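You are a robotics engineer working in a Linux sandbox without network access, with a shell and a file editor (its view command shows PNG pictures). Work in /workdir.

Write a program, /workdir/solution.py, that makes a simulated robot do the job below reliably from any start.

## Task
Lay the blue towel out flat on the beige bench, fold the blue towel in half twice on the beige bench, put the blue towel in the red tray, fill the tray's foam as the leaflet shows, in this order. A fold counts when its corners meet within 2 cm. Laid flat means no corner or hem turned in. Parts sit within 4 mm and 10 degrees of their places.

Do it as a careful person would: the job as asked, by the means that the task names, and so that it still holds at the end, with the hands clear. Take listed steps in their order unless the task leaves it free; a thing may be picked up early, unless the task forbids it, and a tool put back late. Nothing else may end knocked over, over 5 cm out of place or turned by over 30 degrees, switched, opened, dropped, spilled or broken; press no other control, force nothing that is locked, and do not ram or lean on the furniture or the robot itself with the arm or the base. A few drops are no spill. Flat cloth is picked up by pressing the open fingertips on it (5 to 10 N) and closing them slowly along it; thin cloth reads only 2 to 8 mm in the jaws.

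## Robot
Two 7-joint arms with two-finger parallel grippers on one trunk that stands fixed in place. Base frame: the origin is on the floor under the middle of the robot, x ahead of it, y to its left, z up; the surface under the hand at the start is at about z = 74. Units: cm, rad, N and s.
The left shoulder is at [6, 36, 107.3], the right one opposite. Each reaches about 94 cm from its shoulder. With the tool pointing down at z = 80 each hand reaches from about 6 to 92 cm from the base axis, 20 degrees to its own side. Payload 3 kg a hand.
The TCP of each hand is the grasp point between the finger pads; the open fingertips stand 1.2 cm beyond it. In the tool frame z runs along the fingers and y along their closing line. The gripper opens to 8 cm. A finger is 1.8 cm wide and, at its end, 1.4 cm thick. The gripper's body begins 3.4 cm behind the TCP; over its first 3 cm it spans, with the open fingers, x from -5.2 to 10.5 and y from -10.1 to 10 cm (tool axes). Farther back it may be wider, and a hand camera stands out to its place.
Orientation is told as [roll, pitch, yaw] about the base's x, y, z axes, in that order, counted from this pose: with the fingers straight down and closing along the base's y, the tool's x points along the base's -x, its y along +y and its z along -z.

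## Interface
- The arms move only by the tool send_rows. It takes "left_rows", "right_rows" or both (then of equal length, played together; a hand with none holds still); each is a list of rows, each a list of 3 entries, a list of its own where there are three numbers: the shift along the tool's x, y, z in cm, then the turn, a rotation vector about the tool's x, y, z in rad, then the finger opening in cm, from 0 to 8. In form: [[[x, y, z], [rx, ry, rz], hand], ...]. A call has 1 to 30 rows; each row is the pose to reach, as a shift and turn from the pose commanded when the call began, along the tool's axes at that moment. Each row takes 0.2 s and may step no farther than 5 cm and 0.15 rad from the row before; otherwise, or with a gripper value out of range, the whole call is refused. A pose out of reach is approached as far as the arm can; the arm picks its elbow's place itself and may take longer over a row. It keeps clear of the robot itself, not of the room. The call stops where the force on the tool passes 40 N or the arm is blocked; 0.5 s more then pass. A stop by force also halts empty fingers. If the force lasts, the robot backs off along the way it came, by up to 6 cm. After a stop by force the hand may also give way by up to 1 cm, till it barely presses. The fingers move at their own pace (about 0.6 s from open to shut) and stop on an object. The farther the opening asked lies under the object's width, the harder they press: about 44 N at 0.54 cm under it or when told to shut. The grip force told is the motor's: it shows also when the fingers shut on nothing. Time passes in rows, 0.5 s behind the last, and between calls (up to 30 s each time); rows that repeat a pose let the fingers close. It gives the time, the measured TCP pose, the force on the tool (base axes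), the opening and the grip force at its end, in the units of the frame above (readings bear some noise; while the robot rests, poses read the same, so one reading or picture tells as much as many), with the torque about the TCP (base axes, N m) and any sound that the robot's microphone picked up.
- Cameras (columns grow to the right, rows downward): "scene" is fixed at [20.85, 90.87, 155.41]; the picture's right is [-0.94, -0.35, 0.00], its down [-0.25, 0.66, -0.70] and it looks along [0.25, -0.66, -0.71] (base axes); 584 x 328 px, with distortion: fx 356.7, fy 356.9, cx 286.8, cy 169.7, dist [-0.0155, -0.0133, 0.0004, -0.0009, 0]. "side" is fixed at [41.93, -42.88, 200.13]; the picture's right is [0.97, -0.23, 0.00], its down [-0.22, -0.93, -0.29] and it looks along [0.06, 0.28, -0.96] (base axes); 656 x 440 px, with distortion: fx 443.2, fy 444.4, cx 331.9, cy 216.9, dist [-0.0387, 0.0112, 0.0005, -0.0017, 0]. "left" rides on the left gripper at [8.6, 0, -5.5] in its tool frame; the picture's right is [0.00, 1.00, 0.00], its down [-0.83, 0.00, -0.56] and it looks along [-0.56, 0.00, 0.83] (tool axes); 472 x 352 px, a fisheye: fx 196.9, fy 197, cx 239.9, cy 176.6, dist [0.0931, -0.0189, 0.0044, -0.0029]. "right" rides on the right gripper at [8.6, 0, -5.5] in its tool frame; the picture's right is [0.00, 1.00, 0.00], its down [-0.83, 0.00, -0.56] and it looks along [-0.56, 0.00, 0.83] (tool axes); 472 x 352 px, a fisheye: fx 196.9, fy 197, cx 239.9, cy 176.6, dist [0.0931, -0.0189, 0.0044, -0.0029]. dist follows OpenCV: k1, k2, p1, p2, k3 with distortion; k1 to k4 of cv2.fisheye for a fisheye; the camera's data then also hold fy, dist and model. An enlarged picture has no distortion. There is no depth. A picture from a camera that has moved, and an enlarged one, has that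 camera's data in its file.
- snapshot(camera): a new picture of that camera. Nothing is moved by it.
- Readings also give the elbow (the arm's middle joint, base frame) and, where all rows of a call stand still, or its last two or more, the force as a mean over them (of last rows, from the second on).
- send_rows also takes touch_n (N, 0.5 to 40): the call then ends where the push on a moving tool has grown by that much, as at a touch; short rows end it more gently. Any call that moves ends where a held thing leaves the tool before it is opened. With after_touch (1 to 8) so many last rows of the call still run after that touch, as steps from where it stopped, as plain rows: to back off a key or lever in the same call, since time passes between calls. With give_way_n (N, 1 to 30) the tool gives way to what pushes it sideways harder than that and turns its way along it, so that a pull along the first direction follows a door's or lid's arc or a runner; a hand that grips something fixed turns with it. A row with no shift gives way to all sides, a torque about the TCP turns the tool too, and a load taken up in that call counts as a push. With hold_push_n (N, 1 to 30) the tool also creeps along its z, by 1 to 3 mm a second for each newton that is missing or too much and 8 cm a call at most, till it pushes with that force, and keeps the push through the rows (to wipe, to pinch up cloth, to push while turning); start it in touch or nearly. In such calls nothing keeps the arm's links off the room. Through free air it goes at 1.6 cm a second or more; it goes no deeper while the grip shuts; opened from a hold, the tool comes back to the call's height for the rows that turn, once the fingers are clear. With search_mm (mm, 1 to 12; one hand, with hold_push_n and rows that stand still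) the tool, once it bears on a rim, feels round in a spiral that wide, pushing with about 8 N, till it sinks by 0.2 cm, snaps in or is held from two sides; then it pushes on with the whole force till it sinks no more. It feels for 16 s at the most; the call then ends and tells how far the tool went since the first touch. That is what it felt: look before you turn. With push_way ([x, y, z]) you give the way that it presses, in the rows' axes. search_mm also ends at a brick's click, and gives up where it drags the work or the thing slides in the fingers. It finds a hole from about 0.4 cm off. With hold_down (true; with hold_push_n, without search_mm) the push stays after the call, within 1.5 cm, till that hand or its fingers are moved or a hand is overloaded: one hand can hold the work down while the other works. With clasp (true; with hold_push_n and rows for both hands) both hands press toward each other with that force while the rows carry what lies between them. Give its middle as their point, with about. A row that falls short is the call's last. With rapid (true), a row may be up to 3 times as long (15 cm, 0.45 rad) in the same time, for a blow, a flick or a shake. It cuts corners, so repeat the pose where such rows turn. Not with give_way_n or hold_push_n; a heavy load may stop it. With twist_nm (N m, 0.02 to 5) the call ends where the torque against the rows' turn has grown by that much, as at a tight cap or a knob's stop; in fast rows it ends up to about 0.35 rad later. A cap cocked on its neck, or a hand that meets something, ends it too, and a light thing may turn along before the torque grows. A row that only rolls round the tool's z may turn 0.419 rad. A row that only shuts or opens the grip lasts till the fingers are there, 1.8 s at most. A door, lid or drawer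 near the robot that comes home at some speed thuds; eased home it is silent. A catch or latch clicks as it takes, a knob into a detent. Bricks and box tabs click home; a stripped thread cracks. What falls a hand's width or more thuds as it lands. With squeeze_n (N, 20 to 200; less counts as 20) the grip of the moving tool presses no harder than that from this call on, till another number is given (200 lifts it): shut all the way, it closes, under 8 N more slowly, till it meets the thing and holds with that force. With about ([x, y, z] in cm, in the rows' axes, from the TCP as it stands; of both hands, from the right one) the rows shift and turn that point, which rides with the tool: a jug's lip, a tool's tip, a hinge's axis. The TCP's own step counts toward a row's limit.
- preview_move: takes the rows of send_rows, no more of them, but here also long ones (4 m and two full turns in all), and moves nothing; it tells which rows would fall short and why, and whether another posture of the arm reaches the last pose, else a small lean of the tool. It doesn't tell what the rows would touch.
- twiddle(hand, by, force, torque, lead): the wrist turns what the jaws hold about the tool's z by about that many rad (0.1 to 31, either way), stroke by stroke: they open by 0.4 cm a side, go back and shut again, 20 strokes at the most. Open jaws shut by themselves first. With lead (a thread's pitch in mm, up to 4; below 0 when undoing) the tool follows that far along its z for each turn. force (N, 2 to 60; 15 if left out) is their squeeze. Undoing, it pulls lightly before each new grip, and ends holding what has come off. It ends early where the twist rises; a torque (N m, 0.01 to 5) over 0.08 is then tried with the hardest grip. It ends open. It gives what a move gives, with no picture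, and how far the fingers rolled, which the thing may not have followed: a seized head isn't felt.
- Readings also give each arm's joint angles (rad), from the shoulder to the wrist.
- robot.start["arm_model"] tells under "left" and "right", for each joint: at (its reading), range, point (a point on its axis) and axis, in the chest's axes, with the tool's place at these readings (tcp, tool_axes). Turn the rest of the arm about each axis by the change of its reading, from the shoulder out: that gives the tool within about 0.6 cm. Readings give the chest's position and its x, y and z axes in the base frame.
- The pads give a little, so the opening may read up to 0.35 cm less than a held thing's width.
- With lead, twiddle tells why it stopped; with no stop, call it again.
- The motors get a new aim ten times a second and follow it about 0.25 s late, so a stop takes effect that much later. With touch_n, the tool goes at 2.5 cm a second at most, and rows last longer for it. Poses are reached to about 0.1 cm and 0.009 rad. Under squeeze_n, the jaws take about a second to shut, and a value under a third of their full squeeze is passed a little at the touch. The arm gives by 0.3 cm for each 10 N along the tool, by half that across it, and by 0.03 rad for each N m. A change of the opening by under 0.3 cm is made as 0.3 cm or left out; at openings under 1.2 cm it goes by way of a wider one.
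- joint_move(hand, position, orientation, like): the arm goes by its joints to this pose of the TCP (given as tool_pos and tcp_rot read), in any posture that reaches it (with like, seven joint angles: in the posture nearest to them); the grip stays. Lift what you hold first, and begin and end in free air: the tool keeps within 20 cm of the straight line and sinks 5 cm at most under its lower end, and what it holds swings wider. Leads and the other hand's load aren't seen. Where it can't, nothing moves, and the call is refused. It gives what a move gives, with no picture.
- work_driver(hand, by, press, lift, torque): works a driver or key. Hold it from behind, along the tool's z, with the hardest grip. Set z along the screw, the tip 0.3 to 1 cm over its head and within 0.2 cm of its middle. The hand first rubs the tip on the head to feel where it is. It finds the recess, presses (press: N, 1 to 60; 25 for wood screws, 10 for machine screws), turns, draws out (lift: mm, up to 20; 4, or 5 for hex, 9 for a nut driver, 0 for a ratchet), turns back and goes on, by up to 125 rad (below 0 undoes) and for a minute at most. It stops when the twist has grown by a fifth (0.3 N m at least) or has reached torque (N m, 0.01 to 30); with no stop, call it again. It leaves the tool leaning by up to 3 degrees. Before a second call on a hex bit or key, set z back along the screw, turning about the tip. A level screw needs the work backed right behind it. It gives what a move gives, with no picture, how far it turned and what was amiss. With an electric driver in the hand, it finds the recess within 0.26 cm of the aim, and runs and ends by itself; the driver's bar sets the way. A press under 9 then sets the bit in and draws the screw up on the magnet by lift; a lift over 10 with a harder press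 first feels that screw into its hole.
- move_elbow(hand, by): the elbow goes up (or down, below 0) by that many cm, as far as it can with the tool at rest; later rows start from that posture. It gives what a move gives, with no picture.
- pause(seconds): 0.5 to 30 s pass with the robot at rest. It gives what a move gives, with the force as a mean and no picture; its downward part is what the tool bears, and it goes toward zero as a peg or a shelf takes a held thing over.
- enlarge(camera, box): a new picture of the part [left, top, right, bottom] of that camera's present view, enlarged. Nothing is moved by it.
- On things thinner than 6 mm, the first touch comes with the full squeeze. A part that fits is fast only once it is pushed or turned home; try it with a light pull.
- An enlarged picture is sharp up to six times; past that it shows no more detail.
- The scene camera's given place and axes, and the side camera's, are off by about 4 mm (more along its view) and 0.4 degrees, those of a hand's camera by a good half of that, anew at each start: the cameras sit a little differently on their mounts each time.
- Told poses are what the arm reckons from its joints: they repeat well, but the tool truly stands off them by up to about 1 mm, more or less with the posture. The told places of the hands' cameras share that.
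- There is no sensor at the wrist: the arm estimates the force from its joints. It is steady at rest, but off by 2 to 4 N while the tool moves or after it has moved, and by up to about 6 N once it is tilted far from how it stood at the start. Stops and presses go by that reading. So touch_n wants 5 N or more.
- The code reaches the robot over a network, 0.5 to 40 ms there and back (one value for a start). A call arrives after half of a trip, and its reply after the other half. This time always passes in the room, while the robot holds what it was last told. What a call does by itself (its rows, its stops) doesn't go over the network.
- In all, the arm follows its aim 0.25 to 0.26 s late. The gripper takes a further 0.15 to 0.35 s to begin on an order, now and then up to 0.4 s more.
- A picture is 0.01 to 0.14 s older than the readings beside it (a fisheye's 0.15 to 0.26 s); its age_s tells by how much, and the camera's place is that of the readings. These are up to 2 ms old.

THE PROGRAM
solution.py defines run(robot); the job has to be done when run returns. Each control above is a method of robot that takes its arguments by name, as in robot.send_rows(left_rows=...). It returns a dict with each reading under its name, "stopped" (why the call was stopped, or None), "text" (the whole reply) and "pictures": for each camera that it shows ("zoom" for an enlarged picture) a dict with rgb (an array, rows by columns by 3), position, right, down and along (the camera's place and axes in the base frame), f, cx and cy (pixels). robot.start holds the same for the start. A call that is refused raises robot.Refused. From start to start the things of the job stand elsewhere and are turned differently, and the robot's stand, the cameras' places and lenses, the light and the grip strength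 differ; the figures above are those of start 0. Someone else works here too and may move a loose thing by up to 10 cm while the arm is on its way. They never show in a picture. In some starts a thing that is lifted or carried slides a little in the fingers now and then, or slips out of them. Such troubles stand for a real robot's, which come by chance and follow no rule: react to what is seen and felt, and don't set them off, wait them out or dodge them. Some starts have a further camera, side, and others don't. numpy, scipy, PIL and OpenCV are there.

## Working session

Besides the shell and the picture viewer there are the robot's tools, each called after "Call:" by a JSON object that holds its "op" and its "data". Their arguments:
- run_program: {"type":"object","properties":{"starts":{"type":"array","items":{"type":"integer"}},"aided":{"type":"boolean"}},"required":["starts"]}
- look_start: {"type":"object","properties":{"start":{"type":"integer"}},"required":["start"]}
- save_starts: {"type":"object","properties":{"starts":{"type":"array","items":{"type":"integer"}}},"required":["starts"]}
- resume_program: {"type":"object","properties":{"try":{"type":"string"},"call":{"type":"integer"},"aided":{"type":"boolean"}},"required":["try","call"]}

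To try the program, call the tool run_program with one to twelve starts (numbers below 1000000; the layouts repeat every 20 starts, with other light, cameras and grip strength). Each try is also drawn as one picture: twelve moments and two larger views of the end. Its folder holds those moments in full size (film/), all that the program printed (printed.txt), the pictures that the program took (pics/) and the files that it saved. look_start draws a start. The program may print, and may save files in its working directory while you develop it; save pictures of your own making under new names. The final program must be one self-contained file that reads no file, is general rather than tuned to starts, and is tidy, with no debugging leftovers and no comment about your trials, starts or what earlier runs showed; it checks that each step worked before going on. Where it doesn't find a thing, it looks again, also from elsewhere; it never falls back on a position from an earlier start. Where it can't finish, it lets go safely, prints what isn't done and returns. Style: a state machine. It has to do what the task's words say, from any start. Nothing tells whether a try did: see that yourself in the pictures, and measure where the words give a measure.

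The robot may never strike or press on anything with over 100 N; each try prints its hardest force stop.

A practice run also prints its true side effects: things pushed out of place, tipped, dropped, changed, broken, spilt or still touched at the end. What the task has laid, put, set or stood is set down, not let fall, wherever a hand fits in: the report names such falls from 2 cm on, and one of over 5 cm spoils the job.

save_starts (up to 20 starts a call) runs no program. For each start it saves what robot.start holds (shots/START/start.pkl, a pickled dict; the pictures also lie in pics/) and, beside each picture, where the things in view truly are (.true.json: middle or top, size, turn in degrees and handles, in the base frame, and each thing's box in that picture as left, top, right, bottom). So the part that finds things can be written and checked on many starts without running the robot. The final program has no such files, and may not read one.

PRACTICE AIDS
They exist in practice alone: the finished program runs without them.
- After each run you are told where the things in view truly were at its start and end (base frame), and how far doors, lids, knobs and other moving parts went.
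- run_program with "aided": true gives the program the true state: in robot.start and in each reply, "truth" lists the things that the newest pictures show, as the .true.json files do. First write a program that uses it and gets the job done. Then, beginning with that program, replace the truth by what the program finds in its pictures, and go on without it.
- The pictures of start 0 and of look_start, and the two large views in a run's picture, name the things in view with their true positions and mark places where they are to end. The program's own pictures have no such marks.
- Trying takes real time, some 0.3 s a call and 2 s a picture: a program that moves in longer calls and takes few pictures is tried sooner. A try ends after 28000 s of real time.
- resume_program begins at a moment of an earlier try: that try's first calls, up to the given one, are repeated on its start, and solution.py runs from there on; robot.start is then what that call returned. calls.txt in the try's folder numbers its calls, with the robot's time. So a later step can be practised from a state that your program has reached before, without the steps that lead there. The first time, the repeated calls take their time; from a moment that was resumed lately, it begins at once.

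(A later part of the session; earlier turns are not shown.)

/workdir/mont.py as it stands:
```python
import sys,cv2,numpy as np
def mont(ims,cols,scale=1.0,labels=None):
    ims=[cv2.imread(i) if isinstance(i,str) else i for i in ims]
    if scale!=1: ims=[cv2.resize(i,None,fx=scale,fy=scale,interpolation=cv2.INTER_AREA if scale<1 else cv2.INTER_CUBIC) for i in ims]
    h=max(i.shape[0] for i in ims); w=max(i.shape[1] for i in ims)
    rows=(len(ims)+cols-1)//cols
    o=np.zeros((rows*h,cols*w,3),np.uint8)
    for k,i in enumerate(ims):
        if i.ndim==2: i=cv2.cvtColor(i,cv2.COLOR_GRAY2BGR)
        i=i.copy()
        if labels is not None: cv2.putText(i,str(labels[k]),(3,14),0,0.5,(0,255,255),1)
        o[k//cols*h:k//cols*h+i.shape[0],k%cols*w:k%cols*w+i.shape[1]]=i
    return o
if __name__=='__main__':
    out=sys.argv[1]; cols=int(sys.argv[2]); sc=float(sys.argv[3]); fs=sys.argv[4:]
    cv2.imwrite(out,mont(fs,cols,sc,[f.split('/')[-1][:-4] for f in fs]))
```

View /workdir/tmp/m_scene.png

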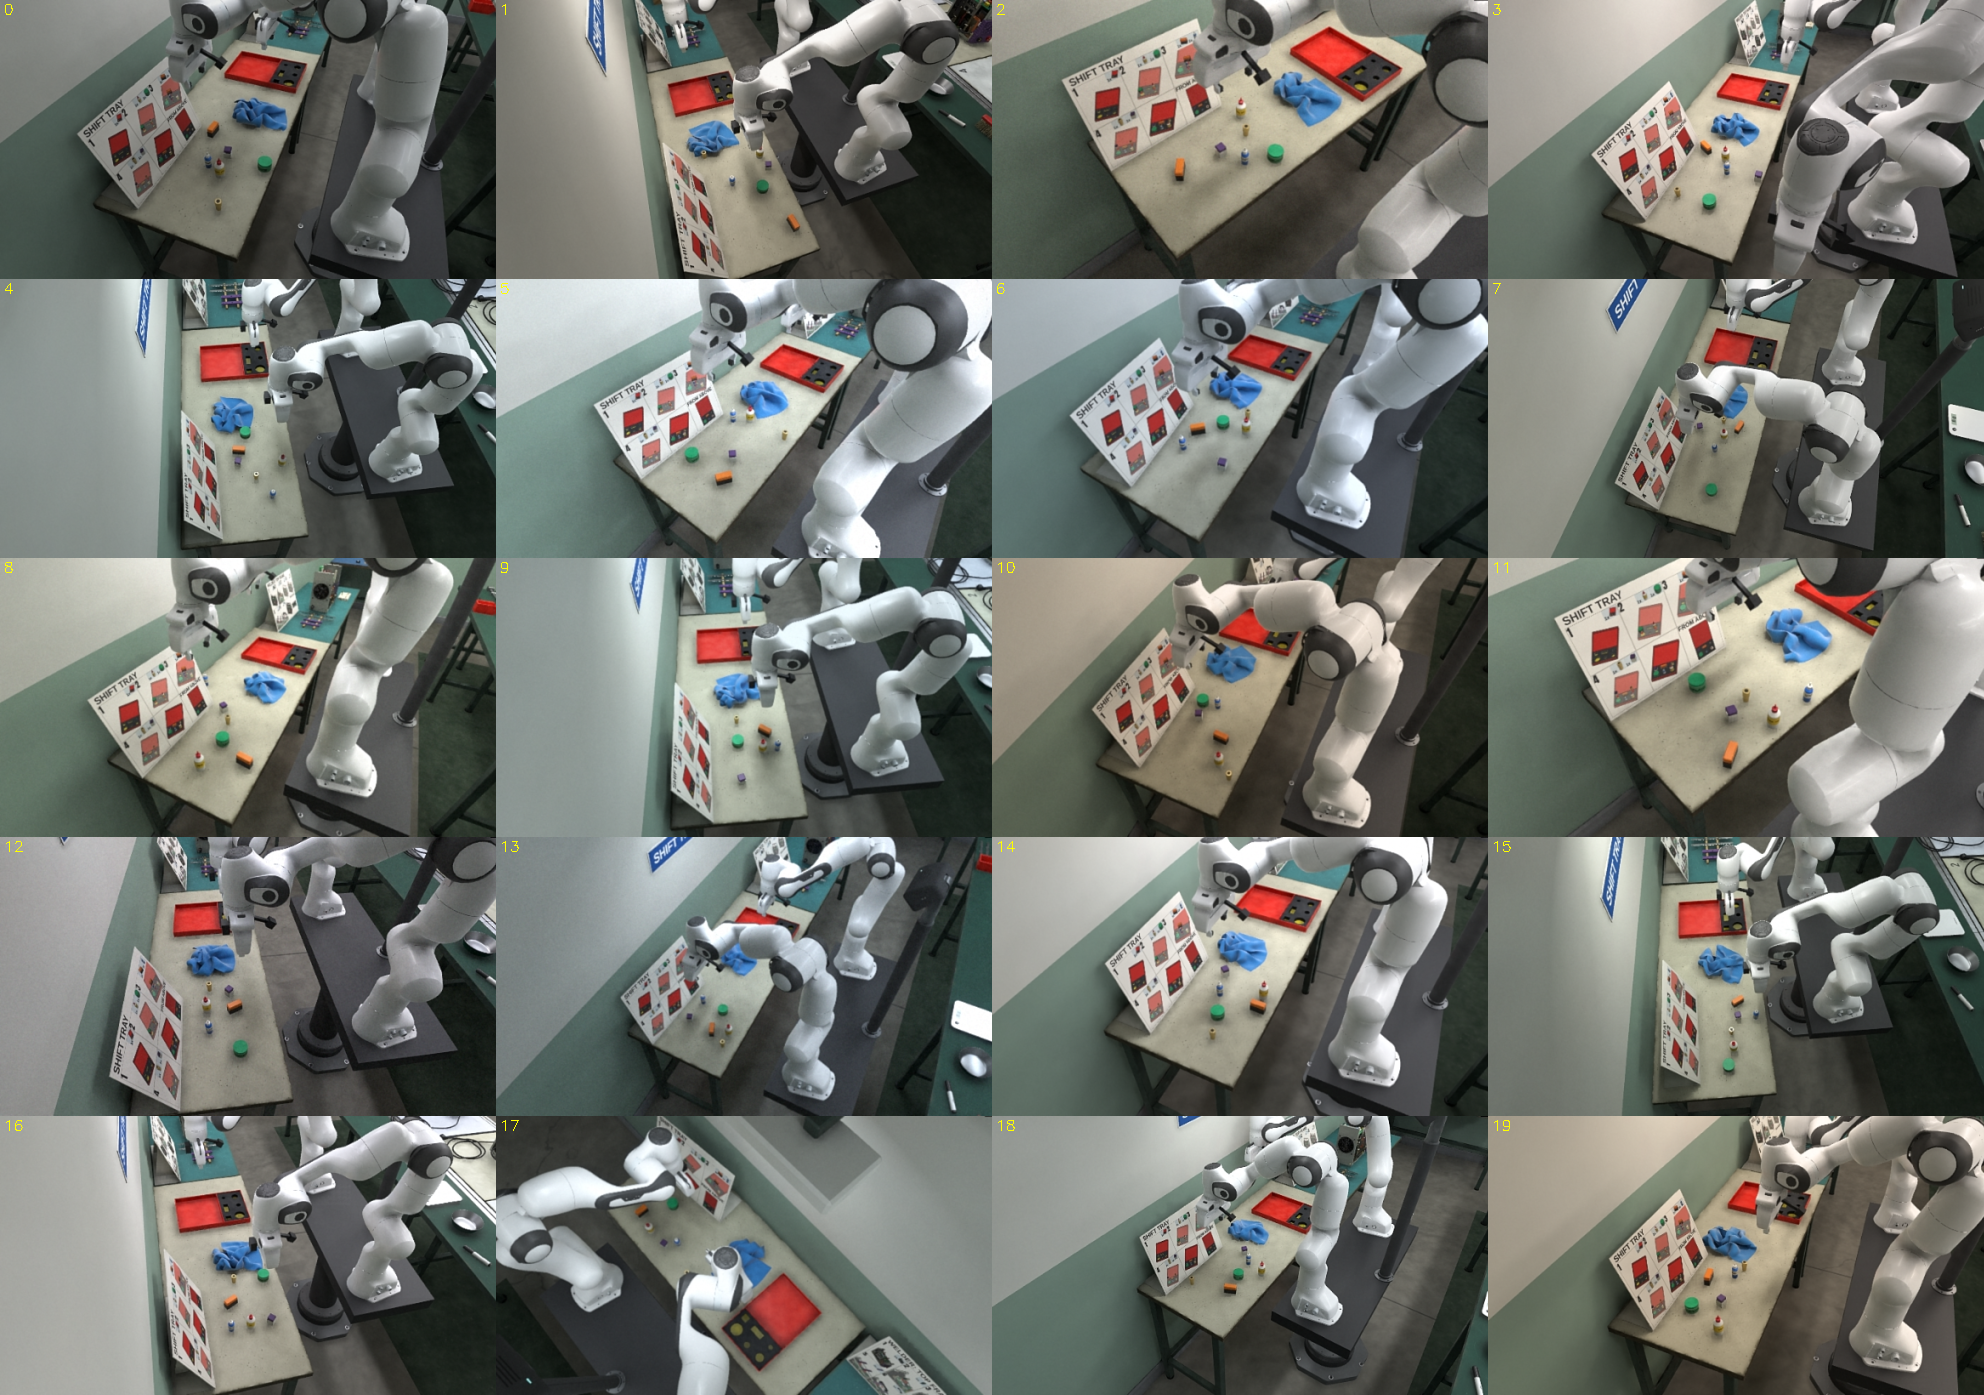

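View /workdir/tmp/m_right.png

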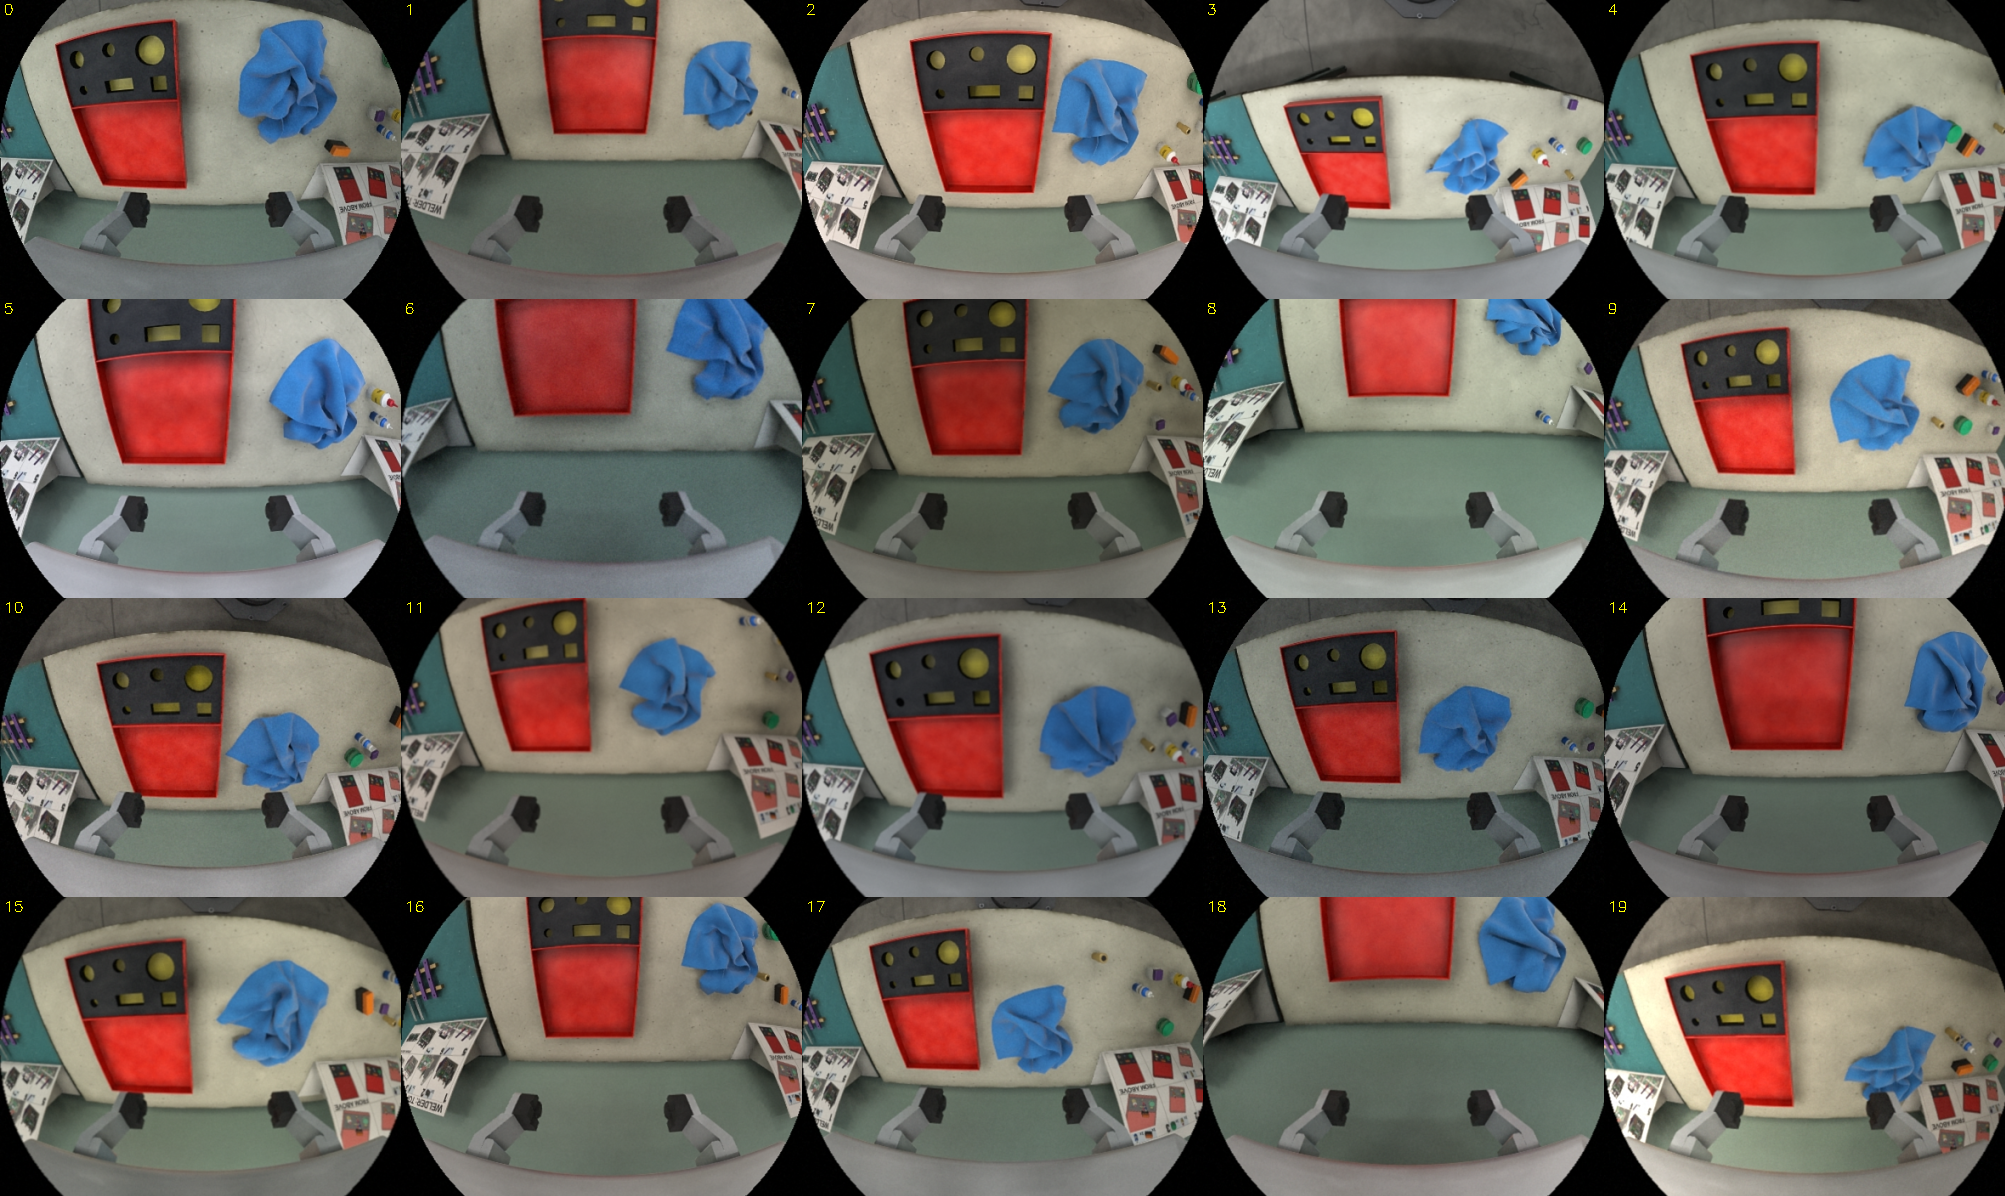

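View /workdir/tmp/m_left.png

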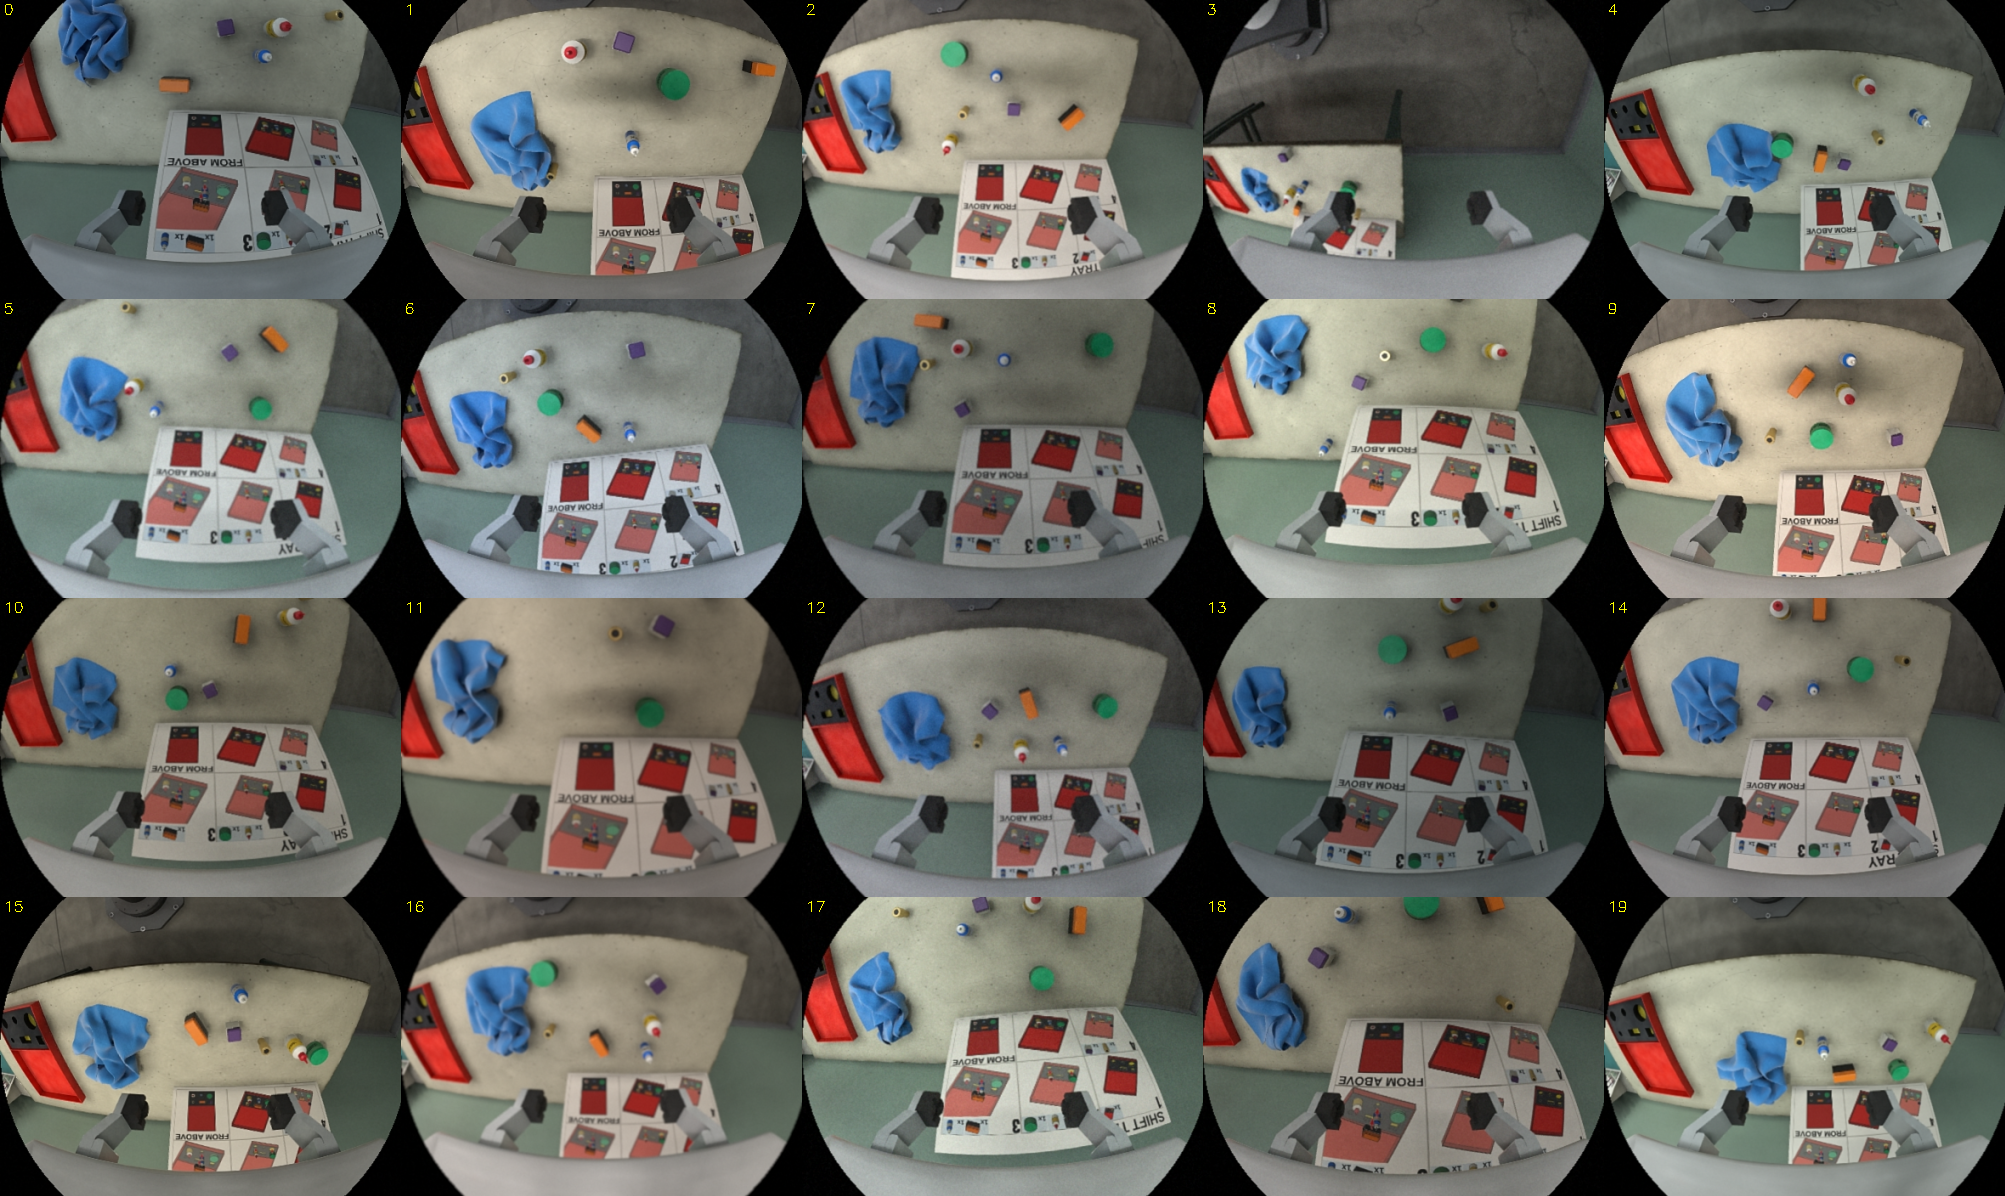

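```bash
cd /workdir; cat > solution.py <<'E'
import numpy as np, time
def run(robot):
    print(robot.start.keys())
    print(robot.start.get('truth'))
    t=time.time()
    r=robot.enlarge(camera='scene',box=[70,10,290,200]); print(r['text'],{k:v for k,v in r['pictures']['zoom'].items() if k!='rgb'},r['pictures']['zoom']['rgb'].shape,time.time()-t)
    r=robot.enlarge(camera='left',box=[170,180,390,330]); print(r['text'],{k:v for k,v in r['pictures']['zoom'].items() if k!='rgb'},r['pictures']['zoom']['rgb'].shape)
    r=robot.enlarge(camera='right',box=[280,50,430,210]); print(r['text'],{k:v for k,v in r['pictures']['zoom'].items() if k!='rgb'},r['pictures']['zoom']['rgb'].shape)
    r=robot.enlarge(camera='right',box=[110,20,310,150])
    t=time.time()
    r=robot.send_rows(left_rows=[[[-2*i,0,0],[0,0,0],8] for i in range(1,6)]); print(r['text'],r.keys(),list(r['pictures']),time.time()-t)
    r=robot.snapshot(camera='left');print(r['text'],r.keys(),list(r['pictures']),time.time()-t)
    r=robot.enlarge(camera='left',box=[130,100,430,320])
    r=robot.enlarge(camera='left',box=[150,120,270,220])
    r=robot.preview_move(left_rows=[[[-50,0,0],[0,0,0],8]]);print(r)
    r=robot.preview_move(left_rows=[[[0,-50,0],[0,0,3],8]]);print(r)
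    print([a for a in dir(robot)])
E
```

```text
(no output)
```

Call:
{"op": "run_program", "data": {"starts": [2], "aided": true}}

```text
start 2: the program ran to its end; ended at 2 s after 10 calls; force stops 0; side effects: none; picture: runs/002_start2/film.png
truly, at the start (base frame, cm): blue towel middle [59.9, 1.6, 75.9], its own corners [[63.9, 3.6, 74.1], [69.9, -1.8, 76.3], [63.1, -9.8, 74.1], [48.5, 10.2, 74.1]], 33% lying open; beige bench top [64.8, 8.0, 74.0], turned -90.0 degrees; red tray top [68.0, -24.0, 74.4], turned -90.0 degrees; grease tin middle [46.7, 27.1, 75.8], turned 142.0 degrees; oil bottle middle [66.4, 23.7, 78.3], turned 120.0 degrees; threadlock bottle middle [51.2, 35.3, 77.5], turned 131.0 degrees; bit case middle [60.3, 52.2, 76.1], turned 139.0 degrees; earplug case middle [58.2, 38.8, 76.0], turned -3.0 degrees; air coupling middle [59.1, 27.8, 76.1], turned 54.0 degrees; red tray middle [61.5, -24.0, 75.5], turned -90.0 degrees; leaflet middle [81.4, 46.5, 88.3], turned -90.0 degrees
truly, at the end (base frame, cm): blue towel middle [59.9, 1.6, 75.9], its own corners [[63.9, 3.6, 74.1], [69.9, -1.8, 76.3], [63.1, -9.8, 74.1], [48.5, 10.2, 74.1]], 33% lying open; beige bench top [64.8, 8.0, 74.0], turned -90.0 degrees; red tray top [68.0, -24.0, 74.4], turned -90.0 degrees; grease tin middle [46.7, 27.1, 75.8], turned 142.0 degrees; oil bottle middle [66.4, 23.7, 78.3], turned 120.0 degrees; threadlock bottle middle [51.2, 35.3, 77.5], turned 131.0 degrees; bit case middle [60.3, 52.2, 76.1], turned 139.0 degrees; earplug case middle [58.2, 38.8, 76.0], turned -3.0 degrees; air coupling middle [59.1, 27.8, 76.1], turned 54.0 degrees; red tray middle [61.5, -24.0, 75.5], turned -90.0 degrees; leaflet middle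 [81.4, 46.5, 88.3], turned -90.0 degrees
.0]}, {'name': 'air coupling', 'centre': [59.1, 27.8, 76.1], 'size': [2.1, 2.1, 4.2], 'yaw': 54.0, 'tilt': 0, 'foot_top_z': [74.0, 78.2]}, {'name': 'red tray', 'centre': [61.5, -24.0, 75.5], 'size': [23.0, 35.0, 3.0], 'yaw': -90.0, 'tilt': 0, 'foot_top_z': [74.0, 77.0]}, {'name': 'leaflet', 'centre': [81.4, 46.5, 88.3], 'size': [42.0, 14.5, 28.7], 'yaw': -90.0, 'tilt': 0, 'foot_top_z': [74.0, 102.7]}], 'pictures': {}}
{'stopped': None, 'text': 'every row is in reach', 'every row is in reach': '', 'truth': [{'name': 'blue towel', 'centre': [59.9, 1.6, 75.9], 'corners': [[69.2, 5.7, 75.5], [48.5, 10.2, 74.1], [49.1, -7.1, 75.6], [63.1, -9.8, 74.1]], 'top_z': 79.6, 'own_corners': [[63.9, 3.6, 74.1], [69.9, -1.8, 76.3], [63.1, -9.8, 74.1], [48.5, 10.2, 74.1]], 'lies_open': 0.33}, {'name': 'beige bench', 'top': [64.8, 8.0, 74.0], 'size': [118.0, 47.5], 'yaw': -90.0}, {'name': 'red tray', 'top': [68.0, -24.0, 74.4], 'size': [22.2, 21.4], 'yaw': -90.0}, {'name': 'grease tin', 'centre': [46.7, 27.1, 75.8], 'size': [4.9, 4.9, 3.6], 'yaw': 142.0, 'tilt': 0, 'foot_top_z': [74.0, 77.6]}, {'name': 'oil bottle', 'centre': [66.4, 23.7, 78.3], 'size': [3.2, 3.2, 8.6], 'yaw': 120.0, 'tilt': 0, 'foot_top_z': [74.0, 82.6]}, {'name': 'threadlock bottle', 'centre': [51.2, 35.3, 77.5], 'size': [2.3, 2.3, 7.1], 'yaw': 131.0, 'tilt': 0, 'foot_top_z': [74.0, 81.1]}, {'name': 'bit case', 'centre': [60.3, 52.2, 76.1], 'size': [5.4, 2.2, 4.2], 'yaw': 139.0, 'tilt': 0, 'foot_top_z': [74.0, 78.2]}, {'name': 'earplug case', 'centre': [58.2, 38.8, 76.0], 'size': [2.6, 2.6, 4.0], 'yaw': -3.0, 'tilt': 0, 'foot_top_z': [74.0, 78.0]}, {'name': 'air coupling', 'centre': [59.1, 27.8, 76.1], 'size': [2.1, 2.1, 4.2], 'yaw': 54.0, 'tilt': 0, 'foot_top_z': [74.0, 78.2]},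 {'name': 'red tray', 'centre': [61.5, -24.0, 75.5], 'size': [23.0, 35.0, 3.0], 'yaw': -90.0, 'tilt': 0, 'foot_top_z': [74.0, 77.0]}, {'name': 'leaflet', 'centre': [81.4, 46.5, 88.3], 'size': [42.0, 14.5, 28.7], 'yaw': -90.0, 'tilt': 0, 'foot_top_z': [74.0, 102.7]}], 'pictures': {}}
['Refused', '__class__', '__delattr__', '__dict__', '__dir__', '__doc__', '__eq__', '__firstlineno__', '__format__', '__ge__', '__getattr__', '__getattribute__', '__getstate__', '__gt__', '__hash__', '__init__', '__init_subclass__', '__le__', '__lt__', '__module__', '__ne__', '__new__', '__reduce__', '__reduce_ex__', '__repr__', '__setattr__', '__sizeof__', '__static_attributes__', '__str__', '__subclasshook__', '__weakref__', '_answer', '_n', 'start']
```

```bash
cd /workdir; ls -R runs/002_start2; cut -c1-600 runs/002_start2/printed.txt; cat runs/002_start2/calls.txt
```

```text
runs/002_start2:
calls.txt
film
film.png
pics
printed.txt
solution.py

runs/002_start2/film:
00_0s.png
01_0s.png
02_0s.png
03_0s.png
04_0s.png
05_0s.png
06_2s.png
07_2s.png
08_2s.png
09_2s.png
10_2s.png
11_2s.png

runs/002_start2/pics:
000_left.json
000_left.png
000_right.json
000_right.png
000_scene.json
000_scene.png
000_side.json
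000_side.png
001_zoom.json
001_zoom.png
002_zoom.json
002_zoom.png
003_zoom.json
003_zoom.png
004_zoom.json
004_zoom.png
006_left.json
006_left.png
007_zoom.json
007_zoom.png
008_zoom.json
008_zoom.png
dict_keys(['stopped', 'text', 'time', 'left_tool_pos', 'left_tcp_rot', 'left_ft_force', 'left_torque', 'left_gripper_width', 'left_grip_force', 'left_joint angles', 'left_elbow', 'right_tool_pos', 'right_tcp_rot', 'right_ft_force', 'right_torque', 'right_gripper_width', 'right_grip_force', 'right_joint angles', 'right_elbow', 'chest position', 'chest axes', 'truth', 'pictures', 'arm_model'])
[{'name': 'blue towel', 'centre': [59.9, 1.6, 75.9], 'corners': [[69.2, 5.7, 75.5], [48.5, 10.2, 74.1], [49.1, -7.1, 75.6], [63.1, -9.8, 74.1]], 'top_z': 79.6, 'own_corners': [[63.9, 3.6, 74.1], [69.9, -1.8, 76.3], [63.1, -9.8, 74.1], [48.5, 10.2, 74.1]], 'lies_open': 0.33}, {'name': 'beige bench', 'top': [64.8, 8.0, 74.0], 'size': [118.0, 47.5], 'yaw': -90.0}, {'name': 'red tray', 'top': [68.0, -24.0, 74.4], 'size': [22.2, 21.4], 'yaw': -90.0}, {'name': 'grease tin', 'centre': [46.7, 27.1, 75.8], 'size': [4.9, 4.9, 3.6], 'yaw': 142.0, 'tilt': 0, 'foot_top_z': [74.0, 77.6]}, {'name': 'oil bott
1.71 times; it has an f, cx and cy of its own {'position': array([  2.57,  80.44, 164.24]), 'right': array([-0.651 , -0.7591,  0.    ]), 'down': array([-0.5868,  0.5033, -0.6343]), 'along': array([ 0.4815, -0.4129, -0.7731]), 'f': 747.7, 'cx': 475.9, 'cy': 275.3, 'age_s': 0.022} (327, 584, 3) 0.9959609508514404
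1.54 times; it has an f, cx and cy of its own {'position': array([ 45.32,  37.03, 111.34]), 'right': array([0.0042, 1.    , 0.    ]), 'down': array([ 0.8283, -0.0035,  0.5604]), 'along': array([ 0.5604, -0.0023, -0.8283]), 'f': 303.4, 'cx': 132.6, 'cy': 59.9, 'age_s': 0.252} (472, 472, 3)
1.82 times; it has an f, cx and cy of its own {'position': array([ 46.53, -19.66, 105.14]), 'right': array([-8.0e-04,  1.0e+00,  1.1e-03]), 'down': array([0.827 , 0.    , 0.5623]), 'along': array([ 0.5623,  0.0014, -0.827 ]), 'f': 359.0, 'cx': -74.5, 'cy': 377.0, 'age_s': 0.184} (472, 472, 3)
time: 1.7
left_tool_pos: [63.97, 36.9, 105.87]
left_tcp_rot: [0.0, 0.003, -0.003]
left_ft_force: [2.3, -2.5, -1.5]
left_torque: [0.28, 0.15, -0.02]
left_gripper_width: 7.99
left_grip_force: 0.2
left_joint angles: [-0.023, 0.108, 0.007, 1.963, 0.0, 1.073, -0.019]
left_elbow: [17.59, 36.21, 137.8]
right_tool_pos: [55.09, -19.65, 99.76]
right_tcp_rot: [0.002, 0.0, 0.002]
right_ft_force: [-0.2, -0.2, 0.4]
right_torque: [0.01, 0.04, 0.01]
right_gripper_width: 7.99
right_grip_force: 0.1
right_joint angles: [0.234, 0.0, 0.087, 2.271, 0.002, 0.869, 0.318]
right_elbow: [13.8, -33.41, 138.91]
left joints allow a turn about the tool's z of: [3.665, -2.094]
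chest position: [-0.0, 0.0, 107.29]
chest axes: [[1.0, 0.0, 0.0001], [0.0, 1.0, 0.0], [-0.0001, 0.0, 1.0]] dict_keys(['stopped', 'text', 'time', 'left_tool_pos', 'left_tcp_rot', 'left_ft_force', 'left_torque', 'left_gripper_width', 'left_grip_force', 'left_joint angles', 'left_elbow', 'right_tool_pos', 'right_tcp_rot', 'right_ft_force', 'right_torque', 'right_gripper_width', 'right_grip_force', 'right_joint angles', 'right_elbow', "left joints allow a turn about the tool's z of", 'chest position', 'chest axes', 'truth', 'pictures']) [] 1.4239509105682373
taken dict_keys(['stopped', 'text', 'taken', 'truth', 'pictures']) ['left'] 2.440885066986084
{'stopped': None, 'text': 'left hand would fall short: row 1 (row 1: the arm is stretched; short by 29.9 cm and 0.0 rad; no clear posture reaches the last pose from here)', 'left hand would fall short': 'row 1 (row 1: the arm is stretched; short by 29.9 cm and 0.0 rad; no clear posture reaches the last pose from here)', 'truth': [{'name': 'blue towel', 'centre': [59.9, 1.6, 75.9], 'corners': [[69.2, 5.7, 75.5], [48.5, 10.2, 74.1], [49.1, -7.1, 75.6], [63.1, -9.8, 74.1]], 'top_z': 79.6, 'own_corners': [[63.9, 3.6, 74.1], [69.9, -1.8, 76.3], [63.1, -9.8, 74.1], [48.5, 10.2, 74.1]], 'lies_open': 
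{'stopped': None, 'text': 'every row is in reach', 'every row is in reach': '', 'truth': [{'name': 'blue towel', 'centre': [59.9, 1.6, 75.9], 'corners': [[69.2, 5.7, 75.5], [48.5, 10.2, 74.1], [49.1, -7.1, 75.6], [63.1, -9.8, 74.1]], 'top_z': 79.6, 'own_corners': [[63.9, 3.6, 74.1], [69.9, -1.8, 76.3], [63.1, -9.8, 74.1], [48.5, 10.2, 74.1]], 'lies_open': 0.33}, {'name': 'beige bench', 'top': [64.8, 8.0, 74.0], 'size': [118.0, 47.5], 'yaw': -90.0}, {'name': 'red tray', 'top': [68.0, -24.0, 74.4], 'size': [22.2, 21.4], 'yaw': -90.0}, {'name': 'grease tin', 'centre': [46.7, 27.1, 75.8], 'size': 
['Refused', '__class__', '__delattr__', '__dict__', '__dir__', '__doc__', '__eq__', '__firstlineno__', '__format__', '__ge__', '__getattr__', '__getattribute__', '__getstate__', '__gt__', '__hash__', '__init__', '__init_subclass__', '__le__', '__lt__', '__module__', '__ne__', '__new__', '__reduce__', '__reduce_ex__', '__repr__', '__setattr__', '__sizeof__', '__static_attributes__', '__str__', '__subclasshook__', '__weakref__', '_answer', '_n', 'start']
1 0.1 s enlarge
2 0.1 s enlarge
3 0.1 s enlarge
4 0.2 s enlarge
5 1.7 s send_rows
6 1.8 s snapshot
7 1.8 s enlarge
8 1.9 s enlarge
9 1.9 s preview_move
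10 1.9 s preview_move
```

```bash
cd /workdir; python3 mont.py tmp/a.png 3 1.2 runs/002_start2/pics/*zoom.png
```

```text
(no output)
```

View /workdir/tmp/a.png

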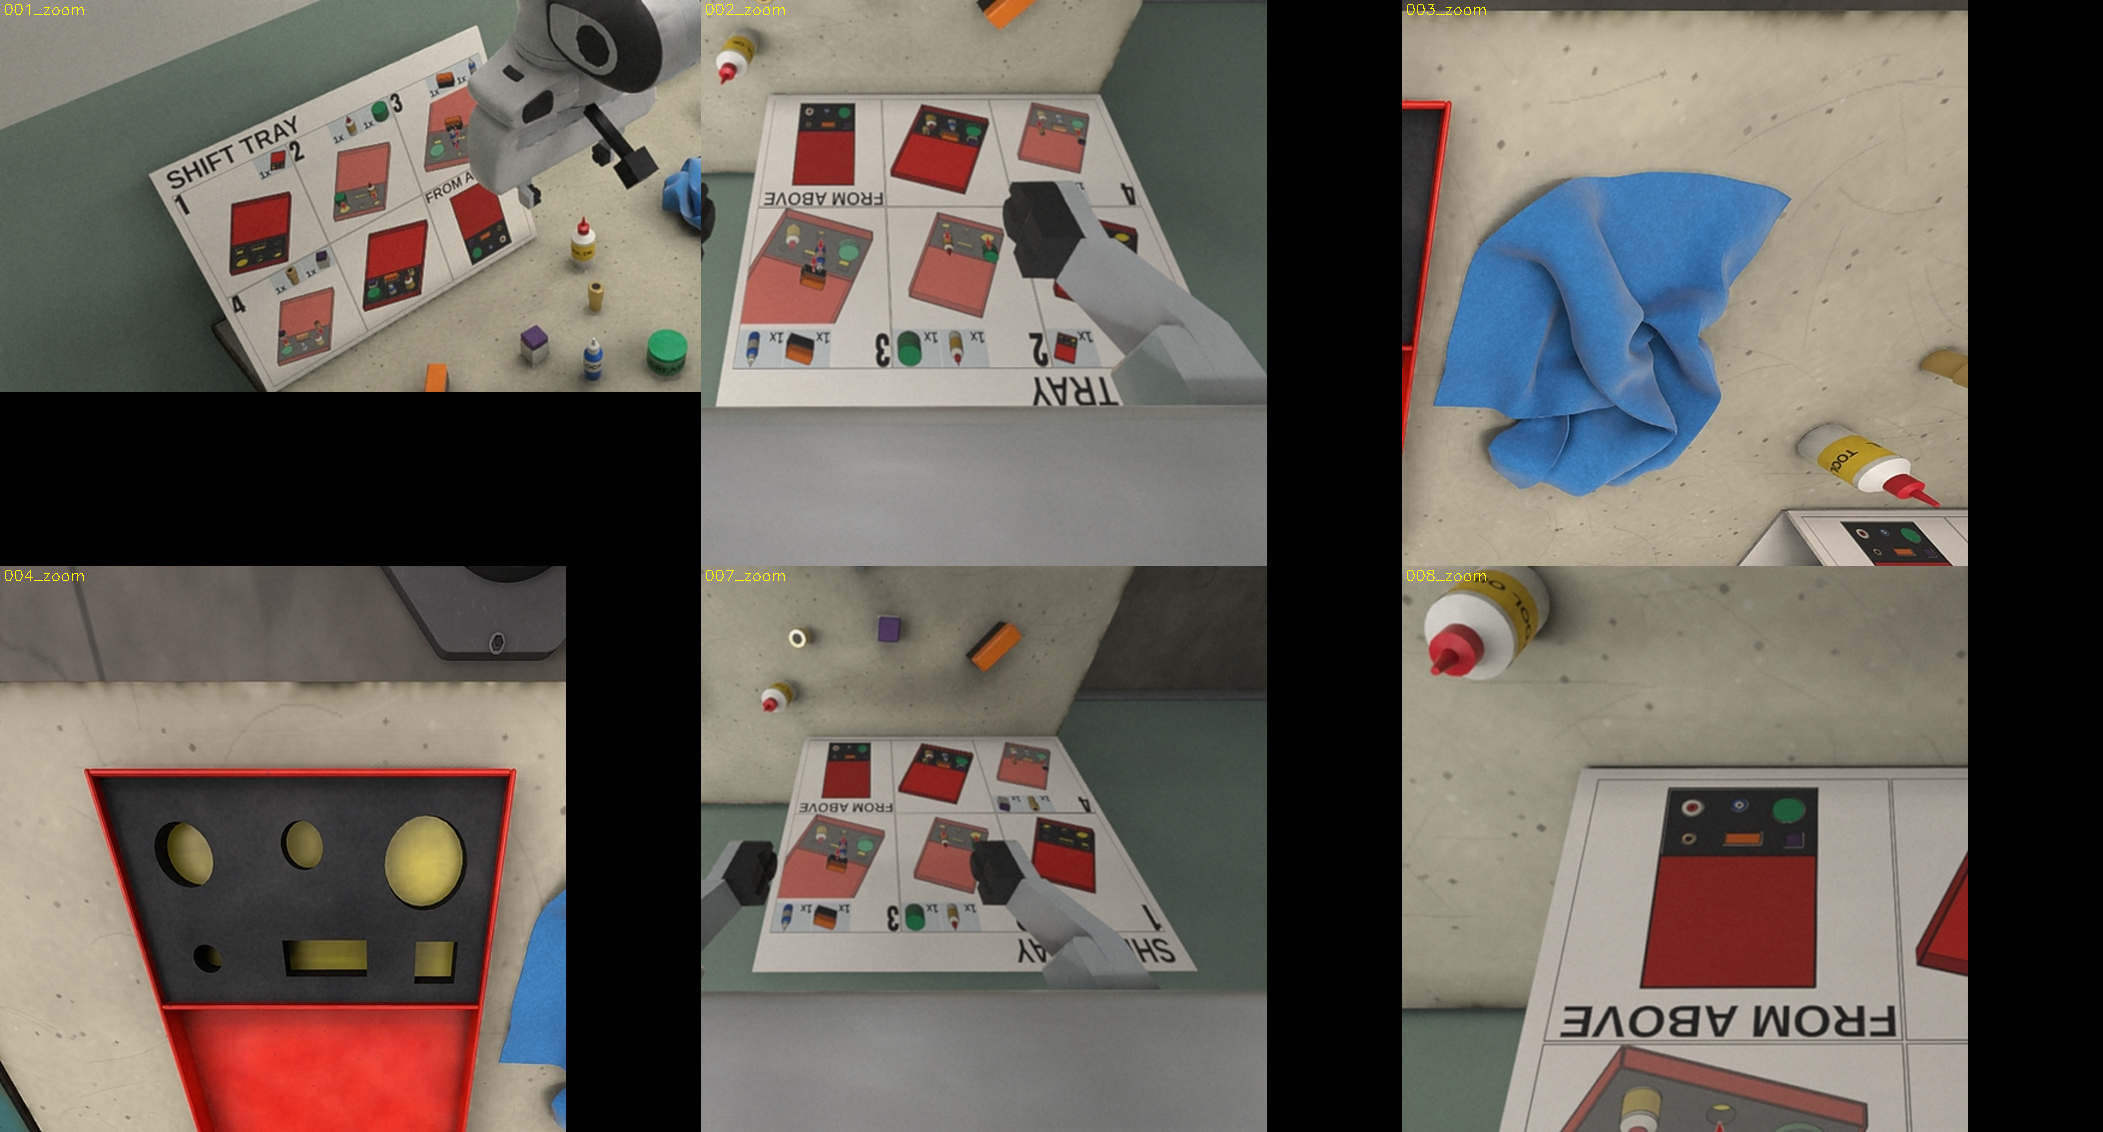

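```bash
cd /workdir; cat > lib.py <<'E'
import numpy as np, cv2, time, pickle
from scipy.spatial.transform import Rotation as Rot
DOWN=np.diag([-1.,1.,-1.])
def ori(yaw=0.,pitch=0.,roll=0.):
    return Rot.from_euler('xyz',[roll,pitch,yaw]).as_matrix()@DOWN
def V(*a): return np.array(a,float)
def project(c,P):
    P=np.asarray(P,float)-c['position']
    x,y,z=P@c['right'],P@c['down'],P@c['along']
    m=c.get('model'); fy=c.get('fy',c['f'])
    if m=='fisheye':
        r=np.hypot(x,y)+1e-9; t=np.arctan2(r,z); k=c['dist']; t2=t*t
        d=t*(1+t2*(k[0]+t2*(k[1]+t2*(k[2]+t2*k[3]))))
        u,v=x/r*d,y/r*d
    else:
        u,v=x/z,y/z
        if m=='radial':
            k=c['dist']; r2=u*u+v*v; s=1+r2*(k[0]+r2*(k[1]+r2*k[4]))
            u,v=u*s+2*k[2]*u*v+k[3]*(r2+2*u*u), v*s+k[2]*(r2+2*v*v)+2*k[3]*u*v
    return np.stack([c['f']*u+c['cx'],fy*v+c['cy']],-1)
class Bot:
    def __init__(s,robot):
        s.r=robot; s.p={}; s.R={}; s.g={}; s.w={}; s.F={}; s.t0=time.time(); s.truth={}
        s.note(robot.start)
        for h in('left','right'): s.g[h]=s.w[h] if s.w[h]>1.2 else 0.
        for h in('left','right'):
            if s.g[h]>7.8: s.g[h]=8.
    def note(s,r):
        if 'left_tool_pos' in r:
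            s.last=r
            for h in('left','right'):
                s.p[h]=np.array(r[h+'_tool_pos']); a=r[h+'_tcp_rot']; s.R[h]=ori(a[2],a[1],a[0]); s.w[h]=r[h+'_gripper_width']; s.F[h]=np.array(r[h+'_ft_force'])
        for t in r.get('truth',[]): s.truth[t['name']+('_top' if 'top' in t else '')]=t
        if r.get('stopped'): print('  STOPPED',r['stopped'])
        return r
    def go(s,step=4.,turn=.14,hold=0,opts={},**paths):
        """paths: hand=[(p,R,g),...]; None keeps."""
        paths={h:(w if isinstance(w,list) else [w]) for h,w in paths.items()}
        cur={h:(s.p[h],s.R[h],s.g[h]) for h in paths}; rows={h:[] for h in paths}
        for i in range(max(map(len,paths.values()))):
            nxt={}
            for h,w in paths.items():
                q=tuple(w[min(i,len(w)-1)])+(None,None)
                nxt[h]=tuple(cur[h][j] if q[j] is None else q[j] for j in range(3))
            rv={h:Rot.from_matrix(cur[h][1].T@nxt[h][1]).as_rotvec() for h in paths}
            n=int(np.ceil(max(max(np.linalg.norm(np.asarray(nxt[h][0])-cur[h][0])/step,np.linalg.norm(rv[h])/turn,1e-6) for h in paths)))
            for k in range(1,n+1):
                for h in paths:
                    rows[h].append((cur[h][0]+(np.asarray(nxt[h][0])-cur[h][0])*k/n,cur[h][1]@Rot.from_rotvec(rv[h]*k/n).as_matrix(),nxt[h][2]))
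            cur=nxt
        for h in paths: rows[h]+=[rows[h][-1]]*hold
        N=len(next(iter(rows.values())))
        for a in range(0,N,30):
            kw={h+'_rows':[[(s.R[h].T@(p-s.p[h])).tolist(),Rot.from_matrix(s.R[h].T@R).as_rotvec().tolist(),float(g)] for p,R,g in rows[h][a:a+30]] for h in paths}
            r=s.note(s.r.send_rows(**kw,**opts))
            for h in paths: s.g[h]=rows[h][a:a+30][-1][2]
            if r['stopped']: break
        return r
    def grip(s,opts={},**seq):
        kw={h+'_rows':[[[0,0,0],[0,0,0],float(g)] for g in gs] for h,gs in seq.items()}
        r=s.note(s.r.send_rows(**kw,**opts))
        for h,gs in seq.items(): s.g[h]=gs[-1]
        return r
    def snap(s,c):
        r=s.note(s.r.snapshot(camera=c)); return r['pictures'][c]
    def zoom(s,c,box):
        r=s.note(s.r.enlarge(camera=c,box=[int(b) for b in box])); return r['pictures']['zoom']
    def say(s,tag=''):
        t=s.truth.get('blue towel',{})
        print(f"[{tag}] sim {s.last['time']} real {time.time()-s.t0:.0f}",*(f"{h[0]} {s.p[h].round(2).tolist()} w {s.w[h]} F {s.F[h].tolist()}" for h in('left','right')),'| towel',t.get('own_corners'),t.get('lies_open'),t.get('top_z'))
E
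cat > solution.py <<'E'
import sys,os
sys.path.insert(0,'/workdir')
print(os.getcwd(),os.listdir('.'))
from lib import *
def run(robot):
    b=Bot(robot); b.say('start')
    T=b.truth['blue towel']; C=np.array(T['own_corners']); c=np.array(T['centre'])
    tg={}
    for h,i in(('right',2),('left',3)):
        d=c-C[i]; d[2]=0; d/=np.linalg.norm(d)
        tg[h]=C[i]+d*2.0; tg[h][2]=79
    b.go(left=[(V(*tg['left'][:2],95),ori(0),3.5),(V(*tg['left'][:2],86),)],right=[(V(*tg['right'][:2],95),ori(0),3.5),(V(*tg['right'][:2],86),)]); b.say('above')
    b.snap('left'); b.snap('right')
    for h in('left','right'):
        b.go(**{h:(V(*tg[h][:2],76.5),)}); b.say('low')
        r=b.go(step=.5,opts=dict(touch_n=6),**{h:(V(*tg[h][:2],74.5),)}); b.say('touch')
        b.snap(h)
        r=b.grip(opts=dict(hold_push_n=7),**{h:list(np.linspace(3.5,0,8))+[0,0]}); b.say('pinch'); print(r['text'])
        b.snap(h)
    b.go(left=(b.p['left']+V(0,0,10),),right=(b.p['right']+V(0,0,10),)); b.snap('scene'); b.say('lift')
    b.go(left=(V(55,14,100),),right=(V(55,-10,100),)); b.snap('scene'); b.say('lift')
    b.go(left=(V(55,14,115),),right=(V(55,-10,115),)); b.snap('scene'); b.say('lift')
    b.snap('left'); b.snap('right'); b.snap('side')
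E
```

```text
(no output)
```

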